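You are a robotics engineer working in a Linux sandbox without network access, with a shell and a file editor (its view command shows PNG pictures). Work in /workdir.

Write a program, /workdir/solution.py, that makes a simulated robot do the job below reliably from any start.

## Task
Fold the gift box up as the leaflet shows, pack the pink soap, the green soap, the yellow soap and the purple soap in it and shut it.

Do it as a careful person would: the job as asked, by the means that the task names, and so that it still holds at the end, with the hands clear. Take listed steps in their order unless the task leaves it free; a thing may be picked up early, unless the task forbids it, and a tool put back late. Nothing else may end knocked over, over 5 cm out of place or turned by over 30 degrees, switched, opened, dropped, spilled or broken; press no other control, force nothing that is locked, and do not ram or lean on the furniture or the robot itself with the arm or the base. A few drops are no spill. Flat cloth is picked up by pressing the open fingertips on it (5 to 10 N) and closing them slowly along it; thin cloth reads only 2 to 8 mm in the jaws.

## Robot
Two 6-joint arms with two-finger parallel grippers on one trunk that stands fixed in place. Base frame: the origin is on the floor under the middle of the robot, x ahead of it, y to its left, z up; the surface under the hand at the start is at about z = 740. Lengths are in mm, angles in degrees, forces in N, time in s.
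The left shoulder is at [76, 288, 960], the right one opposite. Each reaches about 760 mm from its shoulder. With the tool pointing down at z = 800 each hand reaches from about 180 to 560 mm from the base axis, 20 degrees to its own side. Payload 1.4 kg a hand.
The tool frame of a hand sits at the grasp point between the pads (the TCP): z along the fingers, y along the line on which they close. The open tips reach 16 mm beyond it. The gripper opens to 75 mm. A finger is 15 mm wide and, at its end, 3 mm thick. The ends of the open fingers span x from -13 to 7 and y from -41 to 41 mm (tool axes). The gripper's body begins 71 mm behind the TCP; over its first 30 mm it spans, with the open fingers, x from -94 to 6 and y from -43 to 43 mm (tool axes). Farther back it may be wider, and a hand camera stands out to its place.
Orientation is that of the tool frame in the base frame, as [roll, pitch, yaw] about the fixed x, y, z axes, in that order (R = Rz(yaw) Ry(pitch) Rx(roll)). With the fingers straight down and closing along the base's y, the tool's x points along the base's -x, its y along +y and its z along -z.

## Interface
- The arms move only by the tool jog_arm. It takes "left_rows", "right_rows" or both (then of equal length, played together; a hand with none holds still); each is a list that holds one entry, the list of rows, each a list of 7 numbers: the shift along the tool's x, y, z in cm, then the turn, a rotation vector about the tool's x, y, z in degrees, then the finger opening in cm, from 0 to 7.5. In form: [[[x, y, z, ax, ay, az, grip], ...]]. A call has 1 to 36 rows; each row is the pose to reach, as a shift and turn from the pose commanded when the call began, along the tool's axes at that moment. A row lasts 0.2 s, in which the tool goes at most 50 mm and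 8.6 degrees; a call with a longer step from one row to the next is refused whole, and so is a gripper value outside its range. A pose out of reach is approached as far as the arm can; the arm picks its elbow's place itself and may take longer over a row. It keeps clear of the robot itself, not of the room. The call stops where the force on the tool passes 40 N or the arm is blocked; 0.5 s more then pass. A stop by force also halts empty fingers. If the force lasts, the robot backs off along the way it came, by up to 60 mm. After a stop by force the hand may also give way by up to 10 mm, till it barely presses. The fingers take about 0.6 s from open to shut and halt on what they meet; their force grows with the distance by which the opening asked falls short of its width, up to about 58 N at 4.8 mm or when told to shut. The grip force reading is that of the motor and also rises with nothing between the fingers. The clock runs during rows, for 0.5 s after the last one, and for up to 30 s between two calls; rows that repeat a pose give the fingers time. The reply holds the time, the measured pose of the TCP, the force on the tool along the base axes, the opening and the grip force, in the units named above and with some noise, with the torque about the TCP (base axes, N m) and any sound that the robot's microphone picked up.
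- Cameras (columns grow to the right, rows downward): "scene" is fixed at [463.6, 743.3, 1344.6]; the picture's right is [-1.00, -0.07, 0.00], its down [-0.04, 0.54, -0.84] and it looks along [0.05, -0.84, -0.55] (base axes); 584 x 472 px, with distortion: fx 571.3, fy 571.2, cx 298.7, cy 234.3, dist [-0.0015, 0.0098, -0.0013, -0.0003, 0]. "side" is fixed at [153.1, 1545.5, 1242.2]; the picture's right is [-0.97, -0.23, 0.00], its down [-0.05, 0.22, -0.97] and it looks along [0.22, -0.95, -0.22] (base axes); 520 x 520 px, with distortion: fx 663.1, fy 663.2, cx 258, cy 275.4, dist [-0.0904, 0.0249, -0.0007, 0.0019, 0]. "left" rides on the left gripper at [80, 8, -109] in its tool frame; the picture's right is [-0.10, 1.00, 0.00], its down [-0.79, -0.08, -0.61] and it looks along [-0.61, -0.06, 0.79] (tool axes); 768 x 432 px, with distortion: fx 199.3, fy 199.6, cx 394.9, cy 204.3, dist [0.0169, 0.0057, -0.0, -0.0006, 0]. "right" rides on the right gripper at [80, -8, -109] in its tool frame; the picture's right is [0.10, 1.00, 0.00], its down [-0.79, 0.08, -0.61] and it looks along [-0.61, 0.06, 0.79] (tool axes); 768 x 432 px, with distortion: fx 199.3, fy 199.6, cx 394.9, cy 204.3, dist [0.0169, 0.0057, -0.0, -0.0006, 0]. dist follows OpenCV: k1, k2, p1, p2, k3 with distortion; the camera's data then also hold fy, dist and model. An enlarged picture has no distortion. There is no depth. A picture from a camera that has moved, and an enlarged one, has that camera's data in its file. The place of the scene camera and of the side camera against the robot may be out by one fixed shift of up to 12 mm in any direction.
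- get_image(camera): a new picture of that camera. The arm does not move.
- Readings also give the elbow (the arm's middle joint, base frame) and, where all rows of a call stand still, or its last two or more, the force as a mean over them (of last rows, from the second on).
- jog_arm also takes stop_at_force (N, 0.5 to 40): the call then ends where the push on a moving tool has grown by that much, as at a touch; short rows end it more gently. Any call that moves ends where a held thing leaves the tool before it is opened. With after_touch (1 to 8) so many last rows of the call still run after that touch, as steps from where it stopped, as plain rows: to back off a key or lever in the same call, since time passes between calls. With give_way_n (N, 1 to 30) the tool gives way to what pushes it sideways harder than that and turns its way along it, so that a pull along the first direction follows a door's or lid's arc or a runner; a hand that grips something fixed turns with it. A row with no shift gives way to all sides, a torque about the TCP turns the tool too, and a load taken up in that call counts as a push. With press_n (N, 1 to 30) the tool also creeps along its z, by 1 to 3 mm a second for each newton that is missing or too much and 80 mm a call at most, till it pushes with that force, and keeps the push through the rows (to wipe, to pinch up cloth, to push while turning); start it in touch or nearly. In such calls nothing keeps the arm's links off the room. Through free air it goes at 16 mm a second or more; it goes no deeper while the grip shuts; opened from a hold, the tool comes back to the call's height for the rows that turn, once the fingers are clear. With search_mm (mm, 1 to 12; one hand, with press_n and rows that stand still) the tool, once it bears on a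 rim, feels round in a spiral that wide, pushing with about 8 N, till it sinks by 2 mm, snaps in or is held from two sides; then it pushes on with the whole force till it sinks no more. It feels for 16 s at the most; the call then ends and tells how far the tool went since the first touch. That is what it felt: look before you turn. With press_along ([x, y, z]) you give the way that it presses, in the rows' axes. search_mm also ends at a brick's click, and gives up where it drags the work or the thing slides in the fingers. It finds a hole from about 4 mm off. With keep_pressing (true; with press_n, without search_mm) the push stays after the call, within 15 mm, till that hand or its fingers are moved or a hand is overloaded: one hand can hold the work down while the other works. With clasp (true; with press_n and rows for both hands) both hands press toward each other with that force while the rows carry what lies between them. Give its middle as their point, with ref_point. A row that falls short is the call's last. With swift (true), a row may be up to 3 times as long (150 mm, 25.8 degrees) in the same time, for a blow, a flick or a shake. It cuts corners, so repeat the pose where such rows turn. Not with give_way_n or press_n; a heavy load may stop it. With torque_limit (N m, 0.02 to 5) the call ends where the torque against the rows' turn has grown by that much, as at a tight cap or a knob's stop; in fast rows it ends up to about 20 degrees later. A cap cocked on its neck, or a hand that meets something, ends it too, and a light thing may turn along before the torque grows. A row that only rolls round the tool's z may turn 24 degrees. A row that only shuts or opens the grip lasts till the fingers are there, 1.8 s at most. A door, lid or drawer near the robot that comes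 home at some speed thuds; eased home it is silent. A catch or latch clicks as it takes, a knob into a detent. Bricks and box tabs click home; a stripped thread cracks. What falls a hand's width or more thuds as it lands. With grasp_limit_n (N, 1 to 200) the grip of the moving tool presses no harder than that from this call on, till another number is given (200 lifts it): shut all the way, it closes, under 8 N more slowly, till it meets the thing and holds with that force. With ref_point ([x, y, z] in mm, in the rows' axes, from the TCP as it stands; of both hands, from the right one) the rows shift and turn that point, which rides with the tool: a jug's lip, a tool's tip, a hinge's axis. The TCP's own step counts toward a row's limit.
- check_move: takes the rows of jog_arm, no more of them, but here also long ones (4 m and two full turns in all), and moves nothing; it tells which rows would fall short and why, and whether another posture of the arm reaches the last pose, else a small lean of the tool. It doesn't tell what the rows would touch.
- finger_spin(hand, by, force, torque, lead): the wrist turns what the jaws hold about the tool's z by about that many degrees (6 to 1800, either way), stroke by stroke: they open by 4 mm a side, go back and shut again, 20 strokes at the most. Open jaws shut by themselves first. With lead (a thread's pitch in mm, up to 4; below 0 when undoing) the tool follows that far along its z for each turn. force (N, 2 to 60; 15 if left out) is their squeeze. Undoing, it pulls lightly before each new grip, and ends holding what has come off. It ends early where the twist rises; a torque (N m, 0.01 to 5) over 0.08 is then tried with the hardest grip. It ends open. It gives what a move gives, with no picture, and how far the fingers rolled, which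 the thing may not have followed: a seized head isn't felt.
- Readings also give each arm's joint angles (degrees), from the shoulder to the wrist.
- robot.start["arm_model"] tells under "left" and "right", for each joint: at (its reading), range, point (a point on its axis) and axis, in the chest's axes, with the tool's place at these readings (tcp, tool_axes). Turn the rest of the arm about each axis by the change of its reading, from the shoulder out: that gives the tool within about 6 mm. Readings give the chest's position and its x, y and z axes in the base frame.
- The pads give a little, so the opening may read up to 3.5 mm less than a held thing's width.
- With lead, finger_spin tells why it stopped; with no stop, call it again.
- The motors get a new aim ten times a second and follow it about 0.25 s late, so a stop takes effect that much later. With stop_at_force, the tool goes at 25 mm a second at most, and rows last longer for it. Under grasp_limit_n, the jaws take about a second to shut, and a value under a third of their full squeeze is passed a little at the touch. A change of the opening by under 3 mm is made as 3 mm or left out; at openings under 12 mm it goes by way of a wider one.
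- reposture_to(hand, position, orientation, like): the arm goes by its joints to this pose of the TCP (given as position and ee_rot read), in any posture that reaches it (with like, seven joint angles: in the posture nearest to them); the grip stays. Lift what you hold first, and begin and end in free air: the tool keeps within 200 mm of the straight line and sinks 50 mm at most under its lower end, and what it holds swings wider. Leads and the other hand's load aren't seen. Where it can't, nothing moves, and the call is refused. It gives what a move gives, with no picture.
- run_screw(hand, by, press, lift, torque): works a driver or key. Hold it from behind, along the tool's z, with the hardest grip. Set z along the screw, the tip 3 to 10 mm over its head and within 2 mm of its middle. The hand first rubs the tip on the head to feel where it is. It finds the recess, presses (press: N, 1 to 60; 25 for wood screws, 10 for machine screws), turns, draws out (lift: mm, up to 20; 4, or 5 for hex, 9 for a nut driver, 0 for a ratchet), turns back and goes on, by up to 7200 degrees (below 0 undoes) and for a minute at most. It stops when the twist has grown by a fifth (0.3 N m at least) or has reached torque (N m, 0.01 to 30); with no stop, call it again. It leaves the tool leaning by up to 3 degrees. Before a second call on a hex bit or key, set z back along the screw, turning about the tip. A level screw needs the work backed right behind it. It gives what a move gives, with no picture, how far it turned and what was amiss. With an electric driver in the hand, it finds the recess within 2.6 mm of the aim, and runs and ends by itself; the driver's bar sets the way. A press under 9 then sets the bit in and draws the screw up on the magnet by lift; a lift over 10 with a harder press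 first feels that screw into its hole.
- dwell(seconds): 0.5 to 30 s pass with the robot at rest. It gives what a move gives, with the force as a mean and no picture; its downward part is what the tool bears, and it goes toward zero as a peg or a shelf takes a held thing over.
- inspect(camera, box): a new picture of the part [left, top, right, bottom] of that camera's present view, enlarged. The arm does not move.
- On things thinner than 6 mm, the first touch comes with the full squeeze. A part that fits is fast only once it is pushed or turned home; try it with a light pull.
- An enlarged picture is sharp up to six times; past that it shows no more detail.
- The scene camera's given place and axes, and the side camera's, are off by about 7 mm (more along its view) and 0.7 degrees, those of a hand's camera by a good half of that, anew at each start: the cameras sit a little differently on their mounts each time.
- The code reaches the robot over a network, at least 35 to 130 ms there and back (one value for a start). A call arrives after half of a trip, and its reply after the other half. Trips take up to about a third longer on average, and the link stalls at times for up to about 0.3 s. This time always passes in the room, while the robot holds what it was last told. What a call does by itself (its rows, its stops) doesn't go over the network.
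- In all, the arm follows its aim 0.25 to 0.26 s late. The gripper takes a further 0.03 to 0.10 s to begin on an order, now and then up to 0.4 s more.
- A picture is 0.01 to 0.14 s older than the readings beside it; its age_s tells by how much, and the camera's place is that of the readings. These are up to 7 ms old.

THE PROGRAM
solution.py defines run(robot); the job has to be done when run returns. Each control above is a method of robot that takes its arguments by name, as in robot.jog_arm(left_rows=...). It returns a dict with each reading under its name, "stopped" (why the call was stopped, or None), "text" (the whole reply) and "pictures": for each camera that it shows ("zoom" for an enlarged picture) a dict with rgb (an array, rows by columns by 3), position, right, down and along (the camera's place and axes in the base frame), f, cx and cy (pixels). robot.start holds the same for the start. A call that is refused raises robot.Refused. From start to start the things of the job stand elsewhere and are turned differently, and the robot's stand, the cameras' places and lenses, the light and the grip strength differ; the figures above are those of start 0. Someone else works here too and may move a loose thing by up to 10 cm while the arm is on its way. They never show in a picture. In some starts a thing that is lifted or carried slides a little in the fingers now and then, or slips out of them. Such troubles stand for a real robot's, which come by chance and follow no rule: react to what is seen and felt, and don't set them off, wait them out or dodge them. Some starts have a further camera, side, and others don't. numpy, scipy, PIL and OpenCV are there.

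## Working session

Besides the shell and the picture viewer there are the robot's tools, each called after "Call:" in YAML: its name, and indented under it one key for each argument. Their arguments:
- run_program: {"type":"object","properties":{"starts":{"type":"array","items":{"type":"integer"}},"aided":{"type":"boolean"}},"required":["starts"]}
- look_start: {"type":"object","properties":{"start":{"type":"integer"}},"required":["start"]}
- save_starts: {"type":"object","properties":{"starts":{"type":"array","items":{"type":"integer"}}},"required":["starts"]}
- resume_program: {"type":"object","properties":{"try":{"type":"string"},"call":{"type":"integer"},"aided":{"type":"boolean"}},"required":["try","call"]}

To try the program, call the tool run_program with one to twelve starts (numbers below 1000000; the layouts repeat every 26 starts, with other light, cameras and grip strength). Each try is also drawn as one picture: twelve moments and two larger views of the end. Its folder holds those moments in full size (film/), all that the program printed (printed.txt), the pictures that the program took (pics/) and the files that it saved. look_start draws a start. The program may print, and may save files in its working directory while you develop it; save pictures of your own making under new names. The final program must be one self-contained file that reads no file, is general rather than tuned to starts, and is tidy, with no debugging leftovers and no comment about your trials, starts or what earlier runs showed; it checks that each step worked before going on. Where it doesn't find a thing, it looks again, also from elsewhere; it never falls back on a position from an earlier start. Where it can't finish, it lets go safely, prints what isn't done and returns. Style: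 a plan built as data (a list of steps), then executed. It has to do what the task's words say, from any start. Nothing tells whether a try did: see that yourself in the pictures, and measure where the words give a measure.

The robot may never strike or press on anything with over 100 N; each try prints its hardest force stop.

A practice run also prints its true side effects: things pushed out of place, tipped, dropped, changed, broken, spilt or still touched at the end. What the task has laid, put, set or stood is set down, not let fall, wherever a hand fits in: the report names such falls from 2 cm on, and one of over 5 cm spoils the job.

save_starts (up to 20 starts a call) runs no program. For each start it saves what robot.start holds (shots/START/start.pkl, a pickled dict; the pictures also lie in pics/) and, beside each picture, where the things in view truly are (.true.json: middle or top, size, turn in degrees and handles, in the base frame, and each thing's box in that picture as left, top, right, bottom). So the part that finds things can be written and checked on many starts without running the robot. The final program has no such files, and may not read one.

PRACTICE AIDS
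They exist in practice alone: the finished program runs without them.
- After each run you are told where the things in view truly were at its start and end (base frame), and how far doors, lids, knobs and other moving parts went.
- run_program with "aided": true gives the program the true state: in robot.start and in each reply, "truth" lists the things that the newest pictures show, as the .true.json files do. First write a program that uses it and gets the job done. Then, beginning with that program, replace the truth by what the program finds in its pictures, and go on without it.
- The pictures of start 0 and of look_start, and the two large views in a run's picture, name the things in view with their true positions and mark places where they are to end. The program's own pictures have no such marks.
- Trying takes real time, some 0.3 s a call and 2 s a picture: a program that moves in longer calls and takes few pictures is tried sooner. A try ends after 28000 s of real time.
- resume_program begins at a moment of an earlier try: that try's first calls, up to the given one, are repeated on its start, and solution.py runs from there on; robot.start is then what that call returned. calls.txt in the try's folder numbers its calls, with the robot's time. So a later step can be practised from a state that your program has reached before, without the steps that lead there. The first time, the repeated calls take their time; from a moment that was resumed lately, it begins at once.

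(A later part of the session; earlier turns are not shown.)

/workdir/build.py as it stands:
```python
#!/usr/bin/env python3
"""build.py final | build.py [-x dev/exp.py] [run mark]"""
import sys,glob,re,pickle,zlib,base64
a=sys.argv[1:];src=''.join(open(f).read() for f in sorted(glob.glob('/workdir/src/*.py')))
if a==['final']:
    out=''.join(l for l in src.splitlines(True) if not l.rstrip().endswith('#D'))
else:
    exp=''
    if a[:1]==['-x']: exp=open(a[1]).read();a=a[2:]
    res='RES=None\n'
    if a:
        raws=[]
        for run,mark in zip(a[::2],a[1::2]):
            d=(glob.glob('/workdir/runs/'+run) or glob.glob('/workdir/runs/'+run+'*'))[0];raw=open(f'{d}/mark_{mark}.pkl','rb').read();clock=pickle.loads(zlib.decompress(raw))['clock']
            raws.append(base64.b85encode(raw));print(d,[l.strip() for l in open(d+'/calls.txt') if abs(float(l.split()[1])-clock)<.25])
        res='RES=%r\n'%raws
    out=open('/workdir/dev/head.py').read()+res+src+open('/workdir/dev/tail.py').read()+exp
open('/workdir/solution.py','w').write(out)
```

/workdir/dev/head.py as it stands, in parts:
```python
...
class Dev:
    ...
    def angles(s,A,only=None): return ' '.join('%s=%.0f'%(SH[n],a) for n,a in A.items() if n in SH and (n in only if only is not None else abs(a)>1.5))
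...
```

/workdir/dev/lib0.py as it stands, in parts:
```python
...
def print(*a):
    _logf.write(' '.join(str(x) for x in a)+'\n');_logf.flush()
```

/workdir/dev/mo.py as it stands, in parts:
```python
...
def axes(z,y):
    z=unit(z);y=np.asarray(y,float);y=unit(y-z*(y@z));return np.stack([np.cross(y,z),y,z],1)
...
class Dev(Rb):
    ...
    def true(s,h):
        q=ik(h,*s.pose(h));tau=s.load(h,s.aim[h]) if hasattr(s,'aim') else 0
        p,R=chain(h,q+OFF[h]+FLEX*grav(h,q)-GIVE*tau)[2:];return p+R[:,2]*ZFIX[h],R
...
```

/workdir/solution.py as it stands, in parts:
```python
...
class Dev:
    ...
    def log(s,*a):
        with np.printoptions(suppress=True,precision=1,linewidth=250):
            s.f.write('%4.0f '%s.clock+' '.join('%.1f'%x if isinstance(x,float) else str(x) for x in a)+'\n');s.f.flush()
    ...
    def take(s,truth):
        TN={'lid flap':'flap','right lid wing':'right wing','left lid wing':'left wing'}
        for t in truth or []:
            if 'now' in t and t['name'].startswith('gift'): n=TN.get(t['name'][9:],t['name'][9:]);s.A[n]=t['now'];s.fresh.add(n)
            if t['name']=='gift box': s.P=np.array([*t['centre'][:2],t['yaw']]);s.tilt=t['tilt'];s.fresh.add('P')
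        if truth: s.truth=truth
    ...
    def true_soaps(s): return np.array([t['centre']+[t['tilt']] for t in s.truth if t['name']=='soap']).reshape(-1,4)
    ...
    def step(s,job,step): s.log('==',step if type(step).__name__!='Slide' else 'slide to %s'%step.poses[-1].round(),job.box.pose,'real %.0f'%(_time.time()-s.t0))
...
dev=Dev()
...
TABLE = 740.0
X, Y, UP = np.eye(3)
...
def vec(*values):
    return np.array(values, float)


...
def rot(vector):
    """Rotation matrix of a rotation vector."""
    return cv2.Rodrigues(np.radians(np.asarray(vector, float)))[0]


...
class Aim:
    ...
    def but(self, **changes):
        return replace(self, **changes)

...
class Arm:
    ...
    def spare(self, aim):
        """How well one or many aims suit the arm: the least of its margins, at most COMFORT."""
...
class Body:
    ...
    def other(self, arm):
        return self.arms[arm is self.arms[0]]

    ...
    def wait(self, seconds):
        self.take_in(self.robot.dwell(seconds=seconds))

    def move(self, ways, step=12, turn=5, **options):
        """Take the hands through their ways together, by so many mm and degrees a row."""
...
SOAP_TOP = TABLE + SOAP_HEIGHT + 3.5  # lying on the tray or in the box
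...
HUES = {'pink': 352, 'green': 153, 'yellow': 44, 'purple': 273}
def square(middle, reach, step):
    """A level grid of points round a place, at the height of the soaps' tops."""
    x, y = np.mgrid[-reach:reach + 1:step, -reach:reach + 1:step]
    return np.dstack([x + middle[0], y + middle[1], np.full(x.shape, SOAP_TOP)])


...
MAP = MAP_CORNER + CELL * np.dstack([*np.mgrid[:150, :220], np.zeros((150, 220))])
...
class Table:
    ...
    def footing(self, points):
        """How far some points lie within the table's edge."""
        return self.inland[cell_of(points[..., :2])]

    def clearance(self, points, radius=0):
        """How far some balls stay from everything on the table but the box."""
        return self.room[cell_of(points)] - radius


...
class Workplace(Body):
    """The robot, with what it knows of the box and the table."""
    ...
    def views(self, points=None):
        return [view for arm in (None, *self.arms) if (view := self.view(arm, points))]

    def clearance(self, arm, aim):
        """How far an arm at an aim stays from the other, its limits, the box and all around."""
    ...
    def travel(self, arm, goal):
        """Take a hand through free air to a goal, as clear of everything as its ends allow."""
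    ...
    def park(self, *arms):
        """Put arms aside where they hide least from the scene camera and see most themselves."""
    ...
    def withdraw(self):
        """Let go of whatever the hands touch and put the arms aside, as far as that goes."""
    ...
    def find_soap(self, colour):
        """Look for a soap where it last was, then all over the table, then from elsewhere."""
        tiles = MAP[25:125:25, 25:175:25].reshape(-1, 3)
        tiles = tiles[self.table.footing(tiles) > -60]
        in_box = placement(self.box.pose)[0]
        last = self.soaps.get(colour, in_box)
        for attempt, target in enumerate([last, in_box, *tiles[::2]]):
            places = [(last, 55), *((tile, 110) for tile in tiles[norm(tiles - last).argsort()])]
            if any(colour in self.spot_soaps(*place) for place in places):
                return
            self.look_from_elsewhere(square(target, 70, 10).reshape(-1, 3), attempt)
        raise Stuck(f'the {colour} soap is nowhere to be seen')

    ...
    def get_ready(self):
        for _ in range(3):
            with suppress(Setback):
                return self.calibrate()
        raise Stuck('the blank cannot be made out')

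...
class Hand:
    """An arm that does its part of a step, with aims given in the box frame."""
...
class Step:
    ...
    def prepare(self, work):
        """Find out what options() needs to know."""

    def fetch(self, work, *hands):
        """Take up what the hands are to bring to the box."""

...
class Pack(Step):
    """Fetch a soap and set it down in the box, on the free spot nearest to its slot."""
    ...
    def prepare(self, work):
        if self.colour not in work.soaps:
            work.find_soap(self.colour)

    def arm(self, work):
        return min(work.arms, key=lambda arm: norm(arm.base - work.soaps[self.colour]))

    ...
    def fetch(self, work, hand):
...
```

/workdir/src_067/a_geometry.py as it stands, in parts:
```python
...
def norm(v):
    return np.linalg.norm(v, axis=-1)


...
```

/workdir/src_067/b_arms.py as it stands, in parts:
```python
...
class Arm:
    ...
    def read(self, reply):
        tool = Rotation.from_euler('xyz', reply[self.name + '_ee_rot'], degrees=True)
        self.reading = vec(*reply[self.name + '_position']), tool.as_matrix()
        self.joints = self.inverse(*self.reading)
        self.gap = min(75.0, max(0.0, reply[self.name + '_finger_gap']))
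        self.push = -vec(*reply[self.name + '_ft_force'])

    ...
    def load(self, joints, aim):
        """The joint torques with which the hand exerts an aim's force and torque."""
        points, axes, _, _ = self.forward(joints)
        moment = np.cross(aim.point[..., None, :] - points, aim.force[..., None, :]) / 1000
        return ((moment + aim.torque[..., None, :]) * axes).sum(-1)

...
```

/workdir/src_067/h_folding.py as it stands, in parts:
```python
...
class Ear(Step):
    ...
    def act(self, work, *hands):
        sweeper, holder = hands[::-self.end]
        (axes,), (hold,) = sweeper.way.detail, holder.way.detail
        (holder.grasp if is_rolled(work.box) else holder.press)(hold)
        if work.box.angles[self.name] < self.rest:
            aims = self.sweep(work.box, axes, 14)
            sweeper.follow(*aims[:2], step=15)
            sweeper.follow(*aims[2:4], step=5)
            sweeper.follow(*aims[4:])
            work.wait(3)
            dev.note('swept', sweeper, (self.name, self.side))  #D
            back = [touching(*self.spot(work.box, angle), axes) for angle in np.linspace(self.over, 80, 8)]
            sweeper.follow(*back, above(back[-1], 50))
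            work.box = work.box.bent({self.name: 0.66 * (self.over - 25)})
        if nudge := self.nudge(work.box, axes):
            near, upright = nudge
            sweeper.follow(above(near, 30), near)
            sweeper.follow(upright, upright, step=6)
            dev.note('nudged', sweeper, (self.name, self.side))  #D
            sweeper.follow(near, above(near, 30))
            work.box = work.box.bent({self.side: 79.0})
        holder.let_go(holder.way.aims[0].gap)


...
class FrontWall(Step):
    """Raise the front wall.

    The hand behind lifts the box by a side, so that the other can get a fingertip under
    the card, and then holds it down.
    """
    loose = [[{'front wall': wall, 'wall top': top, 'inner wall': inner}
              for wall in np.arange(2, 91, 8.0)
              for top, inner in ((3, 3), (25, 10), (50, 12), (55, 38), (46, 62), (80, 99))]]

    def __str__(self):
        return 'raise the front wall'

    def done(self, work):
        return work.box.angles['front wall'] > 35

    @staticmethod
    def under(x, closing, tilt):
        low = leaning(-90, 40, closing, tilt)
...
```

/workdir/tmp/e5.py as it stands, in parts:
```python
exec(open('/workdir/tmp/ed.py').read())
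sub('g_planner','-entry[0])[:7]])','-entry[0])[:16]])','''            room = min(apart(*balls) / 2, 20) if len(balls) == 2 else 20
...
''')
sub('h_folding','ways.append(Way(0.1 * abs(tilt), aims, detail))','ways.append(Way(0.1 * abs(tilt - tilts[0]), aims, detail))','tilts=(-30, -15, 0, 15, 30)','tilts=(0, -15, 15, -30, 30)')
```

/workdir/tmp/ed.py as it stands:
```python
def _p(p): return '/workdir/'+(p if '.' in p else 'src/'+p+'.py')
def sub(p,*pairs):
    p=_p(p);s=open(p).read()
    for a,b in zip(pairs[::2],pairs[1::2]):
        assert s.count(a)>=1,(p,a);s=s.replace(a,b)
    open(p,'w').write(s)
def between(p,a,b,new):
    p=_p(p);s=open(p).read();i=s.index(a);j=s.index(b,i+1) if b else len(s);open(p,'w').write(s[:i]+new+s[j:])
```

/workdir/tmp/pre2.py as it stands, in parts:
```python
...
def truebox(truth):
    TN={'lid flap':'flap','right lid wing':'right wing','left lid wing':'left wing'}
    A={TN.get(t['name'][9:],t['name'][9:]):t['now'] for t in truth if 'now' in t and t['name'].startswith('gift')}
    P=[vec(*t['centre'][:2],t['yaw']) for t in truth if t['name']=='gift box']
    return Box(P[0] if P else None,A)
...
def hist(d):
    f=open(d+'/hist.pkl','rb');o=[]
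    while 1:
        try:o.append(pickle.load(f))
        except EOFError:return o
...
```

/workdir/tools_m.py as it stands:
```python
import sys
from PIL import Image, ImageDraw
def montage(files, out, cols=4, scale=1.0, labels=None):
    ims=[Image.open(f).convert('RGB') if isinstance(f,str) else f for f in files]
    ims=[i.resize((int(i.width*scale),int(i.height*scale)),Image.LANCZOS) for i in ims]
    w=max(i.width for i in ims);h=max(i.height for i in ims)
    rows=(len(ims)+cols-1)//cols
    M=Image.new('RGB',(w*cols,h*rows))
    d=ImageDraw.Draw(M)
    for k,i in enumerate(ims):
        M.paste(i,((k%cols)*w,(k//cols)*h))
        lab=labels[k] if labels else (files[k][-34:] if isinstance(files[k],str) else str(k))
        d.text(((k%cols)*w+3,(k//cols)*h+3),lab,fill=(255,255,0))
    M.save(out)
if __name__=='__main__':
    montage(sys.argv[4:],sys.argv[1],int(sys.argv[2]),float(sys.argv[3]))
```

```bash
cd /workdir && cat > tmp/e.py <<'E'
exec(open('/workdir/tmp/ed.py').read())
sub('h_folding',"        if work.box.angles[self.name] < self.rest:\n            aims = self.sweep","        if work.box.angles[self.name] < self.rest + 4:\n            aims = self.sweep",
'''              for wall in np.arange(2, 91, 8.0)
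              for top, inner in ((3, 3), (25, 10), (50, 12), (55, 38), (46, 62), (80, 99))]]
''','''              for wall in np.arange(2, 91, 8.0)
              for top, inner in ((3, 3), (25, 10), (50, 12), (55, 38), (46, 62), (80, 99), (90, 89))
              if wall > 85 or top + inner < 160]]
''')
E
python3 tmp/e.py; cat > tmp/jump.py <<'E'
"""jump.py RUNGLOB: things that moved between two sightings though no hand was near"""
exec(open('/workdir/tmp/pre2.py').read())
for d in sorted(glob.glob(f'/workdir/runs/{sys.argv[1]}_start*')):
    last={};near={};out=[]
    for h in hist(d):
        T=h['r'].get('truth') or [];tips=[np.array(h['r'][n+'_position']) for n in('left','right')]
        for k,(p,t) in last.items():
            if min(norm(x-p) for x in tips)<(290 if 'box' in k else 70): near[k]=True
        for t in T:
            if t['name'] in('gift box','soap tray','soap'):
                k=t['name']+str(t.get('colour',t.get('color','')))+str(t.get('id',''));p=np.array(t['centre'],float)
                if t['name']=='soap': k='soap%d'%round(((t['yaw']+180)%360)) if 0 else min([q for q in last if q[:4]=='soap' and q!='soap tray' and norm(last[q][0]-p)<30] or ['soap@%d,%d t%.0f'%(p[0],p[1],h['r']['clock'])])
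                if k in last and norm(p-last[k][0])>8 and not near.get(k): out.append((k,last[k][1],h['r']['clock'],last[k][0],p))
                if k not in last and t['name']=='soap' and h['r']['clock']>200 and min(norm(x-p) for x in tips)>70: out.append((k,))
                last[k]=p,h['r']['clock'];near[k]=min(norm(x-p) for x in tips)<(290 if 'box' in k else 70)
    print(d[-11:],out[:5])
E
python3 tmp/jump.py '06[567]' | cut -c1-300; grep -h "not where\|does not stay\|no soap" runs/06[1-7]*/log.txt | head; python3 - <<'E'
import json
print([t for t in json.load(open('/workdir/shots/3/pics/000_right.true.json'))['things'] if t['name']=='soap'][:2])
E
```

```text
065_start24 []
065_start26 []
065_start27 [('soap@394,101 t1909',), ('soap@300,96 t1737', 1916.4, 1917.6, array([299.,  95., 753.]), array([297.,  85., 753.])), ('soap@357,93 t1808', 1916.4, 1917.6, array([357.,  93., 753.]), array([355.,  84., 753.])), ('soap@394,101 t1909', 1916.4, 1917.6, array([394., 100., 753.]), array([392
065_start31 []
065_start35 []
065_start37 [('soap@505,-68 t6', 843.7, 845.7, array([504., -71., 754.]), array([491., -75., 754.])), ('soap@511,-136 t6', 843.7, 845.7, array([ 510., -138.,  754.]), array([ 501., -142.,  754.])), ('soap tray', 697.8, 877.5, array([ 514., -170.,  745.]), array([ 506., -176.,  745.])), ('soap@505,-6
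065_start39 []
065_start42 [('soap@386,110 t1191', 1367.8, 1369.2, array([384., 110., 753.]), array([397., 107., 753.])), ('soap@416,71 t1231', 1367.8, 1369.2, array([416.,  72., 753.]), array([435.,  75., 753.])), ('soap@443,106 t1267', 1367.8, 1369.2, array([442., 106., 753.]), array([454., 114., 753.])), ('soap
065_start43 []
065_start48 []
066_start24 []
066_start26 []
066_start35 []
066_start39 []
066_start43 []
066_start48 []
067_start27 []
067_start28 []
067_start29 []
067_start30 [('soap@373,130 t1475',), ('soap@412,95 t1475',)]
067_start32 []
067_start48 []
1134 SETBACK the box is not where it was
1532 SETBACK the box is not where it was
[{'name': 'soap', 'centre': [256.0, -160.0, 754.0], 'size': [38.0, 38.0, 20.0], 'yaw': 91.0, 'tilt': 0, 'foot_top_z': [744.0, 764.0], 'box': [368, 52, 396, 86]}, {'name': 'soap', 'centre': [324.0, -159.0, 754.0], 'size': [38.0, 38.0, 20.0], 'yaw': 131.0, 'tilt': 0, 'foot_top_z': [744.0, 764.0], 'box': [367, 105, 391, 132]}]
```

```bash
cd /workdir && grep -c "calibrated" runs/06[0-7]*/log.txt | grep -v ":1$"; grep -B5 -A2 "not where" runs/06[1-7]*/log.txt | sed 's/  */ /g; s/np.float64//g' | cut -c1-170; cat > tmp/jump2.py <<'E'
exec(open('/workdir/tmp/pre2.py').read())
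for d in sorted(glob.glob(f'/workdir/runs/{sys.argv[1]}_start*')):
    P=None;low=False;out=[]
    for h in hist(d):
        T=h['r'].get('truth') or [];z=min(h['r'][n+'_position'][2] for n in('left','right'))
        low|=z<815
        p=truebox(T).pose if T else None
        if p is not None:
            if P is not None and norm((p-P)[:2])>10 and not low: out.append((h['r']['clock'],P,p))
            P=p;low=z<815
    if out: print(d[-11:],out)
E
python3 tmp/jump2.py '06[0-7]'
```

```text
runs/060_start24/log.txt:0
runs/062_start22/log.txt:0
runs/063_start9/log.txt:0
runs/064_start0/log.txt:0
runs/065_start24/log.txt:0
runs/065_start39/log.txt-1121 look [298, 299, 300] 1039 0.66 [188 29] [421. 132.7 161.4] back=25 lid=-1 err [ 2. -5.3 -0.6] top:90 inner:89 back:0 s+:90 be-:82 w-:89 lid:
runs/065_start39/log.txt-1121 == raise the back wall [421. 132.7 161.4] real 1902
runs/065_start39/log.txt-1127 way left [270, 0] cost 0.0 rating [12.]
runs/065_start39/log.txt-1130 way right [270, 0] cost 0.0 rating [12.]
runs/065_start39/log.txt-1134 UNSURE [301, 302, 303] 799 0.49 [] [421. 132.7 161.4] err [ 2. -5.3 -0.6] top:90 inner:89 s+:90 s-:90 fe+:90 be-:82 flap:64
runs/065_start39/log.txt:1134 SETBACK the box is not where it was
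runs/065_start39/log.txt-1150 UNSURE [304, 305, 306] 1119 0.51 [208 98] [421. 132.7 161.4] back=25 lid=-1 err [ 2. -5.3 -0.6] top:90 inner:89 s+:90 fe+:90
runs/065_start39/log.txt-1150 UNSURE [307, 308, 309] 1143 0.52 [210 71] [421. 132.7 161.4] back=25 lid=-1 err [ 2. -5.3 -0.6] top:90 inner:89 s+:90 fe+:90
--
runs/065_start42/log.txt-1516 look [480, 481, 482] 739 0.58 [19] [426.1 -28.3 20.1] back=68 lid=-1 flap=68 err [-15.9 40.7 0.1] back:7 be+:79 be-:82 lid:60 flap:56
runs/065_start42/log.txt-1516 == shut the lid [426.1 -28.3 20.1] real 2503
runs/065_start42/log.txt-1523 way right [90, -30] cost 6.0 rating [12.]
runs/065_start42/log.txt-1527 way left [90, 0] cost 0.0 rating [12.]
runs/065_start42/log.txt-1532 look [483, 484, 485] 646 0.57 [] [437.3 -66.7 20. ] err [-4.7 2.3 -0. ] top:92 fe-:90 be-:82 lid:49 flap:56
runs/065_start42/log.txt:1532 SETBACK the box is not where it was
runs/065_start42/log.txt-1548 look [486, 487, 488] 942 0.69 [171] [441.8 -65.7 19.9] back=35 lid=11 flap=45 err [-0.2 3.3 -0.1] w+:89 lid:49 flap:56
runs/065_start42/log.txt-1548 route to [441.8 74.3 19.9] holds 1 suits 1.0 of 484 refused 1Traceback (most recent call last):
  File "/workdir/tmp/jump2.py", line 4, in <module>
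    for h in hist(d):
             ~~~~^^^
  File "<string>", line 26, in hist
FileNotFoundError: [Errno 2] No such file or directory: '/workdir/runs/062_start22/hist.pkl'
```

```bash
cd /workdir && python3 tmp/jump2.py '06[0157]'; python3 tmp/jump2.py 066; cat > dev/x3.py <<'E'


_full=run
def run(robot):
    p=[t['centre'] for t in robot.start['truth'] if t['name']=='gift box'][0]
    if not any(norm(vec(*p[:2])-q)<3 for q in ([417,64],[432,240],[452,226])): return _full(robot)
    dev.take(robot.start.get('truth'));work=Workplace(robot);work.get_ready();rng=np.random.default_rng(int(p[0]));arm=work.arms[1]
    spots=MAP[::2,::2].reshape(-1,3);spots=spots[(work.table.clearance(spots+UP*10)>45)&(work.table.footing(spots)>70)&(norm(spots-vec(400,-50,TABLE))<220)]
    for k in range(12):
        colour=list(HUES)[k%4];step=Pack(colour,(0,0))
        try:
            step.prepare(work);arm=step.arm(work);work.park(work.other(arm));step.fetch(work,Hand(work,arm,None))
            far=spots[np.all([norm(spots-o)>90 for c,o in work.soaps.items() if c!=colour],axis=0)];far=far[[arm.spare(arm.aim.but(point=s+UP*90))>6 for s in far]]
            aim=arm.aim.but(point=far[rng.integers(len(far))]+UP*90);work.travel(arm,aim)
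            tilt=(0,25,50)[k//4]
            with suppress(Setback): work.move({arm:[aim.but(axes=aim.axes@rot(X*tilt))]})
            del work.borrowed[arm.name]
            with suppress(Setback): work.move({arm:[arm.aim.but(gap=75)]},step=60,grasp_limit_n=200)
            work.wait(2);work.travel(arm,aim.but(gap=75));n=dev.n;work.views(square(aim.point,110,10).reshape(-1,3));work.wait(.5)
            dev.log('DROP',colour,tilt,aim.point,'views',n+1,dev.n,[t for t in dev.true_soaps() if norm(t[:2]-aim.point[:2])<85])
            work.park(arm);n=dev.n;work.views(square(aim.point,110,10).reshape(-1,3));work.wait(.5);dev.log('  parked views',n+1,dev.n,dev.true_soaps().tolist())
            work.soaps[colour]=vec(*aim.point[:2],SOAP_TOP)
        except (Setback,Stuck,ValueError) as e: dev.log('FAIL',colour,e);work.withdraw()
E
sed -i 's/for attempt, target in enumerate(\[last, in_box, \*tiles\[::2\]\]):/for attempt, target in enumerate([last, in_box, *tiles[::2]][:dev.most]):  #D\n        for attempt, target in enumerate([last, in_box, *tiles[::2]]):/' /dev/null; ./build.py -x dev/x3.py && sed -i 's/for attempt, target in enumerate(\[last, in_box, \*tiles\[::2\]\]):/for attempt, target in enumerate([last, in_box, *tiles[::2]][:99 if self.box.angles["lid"] else 2]):/' solution.py && grep -n "for attempt, target" solution.py && python3 -m py_compile solution.py
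```

```text
065_start27 [(1930.3, array([341.,  89.,  -4.]), array([339.,  73.,  -4.])), (2117.8, array([377.,  72.,   1.]), array([385.,  81.,   1.])), (2133.5, array([385.,  81.,   1.]), array([365.,  18.,  16.])), (2313.6, array([384., -16.,  15.]), array([393.,  -8.,  13.]))]
065_start42 [(1516.3, array([430., -48.,   4.]), array([442., -69.,  20.]))]
1288:        for attempt, target in enumerate([last, in_box, *tiles[::2]][:99 if self.box.angles["lid"] else 2]):sed: couldn't edit /dev/null: not a regular file
```

```bash
cd /workdir && ls && cat dev/x3.py && wc -l src/*.py solution.py
```

```text
__pycache__
build.py
dev
lastz.sh
lg
mk.sh
mockall
pics
runs
shots
solution.py
src
src_061
src_065
src_066
src_067
start0
tmp
tools_m.py


_full=run
def run(robot):
    p=[t['centre'] for t in robot.start['truth'] if t['name']=='gift box'][0]
    if not any(norm(vec(*p[:2])-q)<3 for q in ([417,64],[432,240],[452,226])): return _full(robot)
    dev.take(robot.start.get('truth'));work=Workplace(robot);work.get_ready();rng=np.random.default_rng(int(p[0]));arm=work.arms[1]
    spots=MAP[::2,::2].reshape(-1,3);spots=spots[(work.table.clearance(spots+UP*10)>45)&(work.table.footing(spots)>70)&(norm(spots-vec(400,-50,TABLE))<220)]
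    for k in range(12):
        colour=list(HUES)[k%4];step=Pack(colour,(0,0))
        try:
            step.prepare(work);arm=step.arm(work);work.park(work.other(arm));step.fetch(work,Hand(work,arm,None))
            far=spots[np.all([norm(spots-o)>90 for c,o in work.soaps.items() if c!=colour],axis=0)];far=far[[arm.spare(arm.aim.but(point=s+UP*90))>6 for s in far]]
            aim=arm.aim.but(point=far[rng.integers(len(far))]+UP*90);work.travel(arm,aim)
            tilt=(0,25,50)[k//4]
            with suppress(Setback): work.move({arm:[aim.but(axes=aim.axes@rot(X*tilt))]})
            del work.borrowed[arm.name]
            with suppress(Setback): work.move({arm:[arm.aim.but(gap=75)]},step=60,grasp_limit_n=200)
            work.wait(2);work.travel(arm,aim.but(gap=75));n=dev.n;work.views(square(aim.point,110,10).reshape(-1,3));work.wait(.5)
            dev.log('DROP',colour,tilt,aim.point,'views',n+1,dev.n,[t for t in dev.true_soaps() if norm(t[:2]-aim.point[:2])<85])
            work.park(arm);n=dev.n;work.views(square(aim.point,110,10).reshape(-1,3));work.wait(.5);dev.log('  parked views',n+1,dev.n,dev.true_soaps().tolist())
            work.soaps[colour]=vec(*aim.point[:2],SOAP_TOP)
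        except (Setback,Stuck,ValueError) as e: dev.log('FAIL',colour,e);work.withdraw()
   141 src/a_geometry.py
   331 src/b_arms.py
   148 src/c_box.py
   306 src/d_vision.py
    44 src/e_soaps.py
    55 src/e_table.py
   316 src/f_work.py
   200 src/g_planner.py
   695 src/h_folding.py
   111 src/i_packing.py
   104 src/z_plan.py
  2558 solution.py
  5009 total
```

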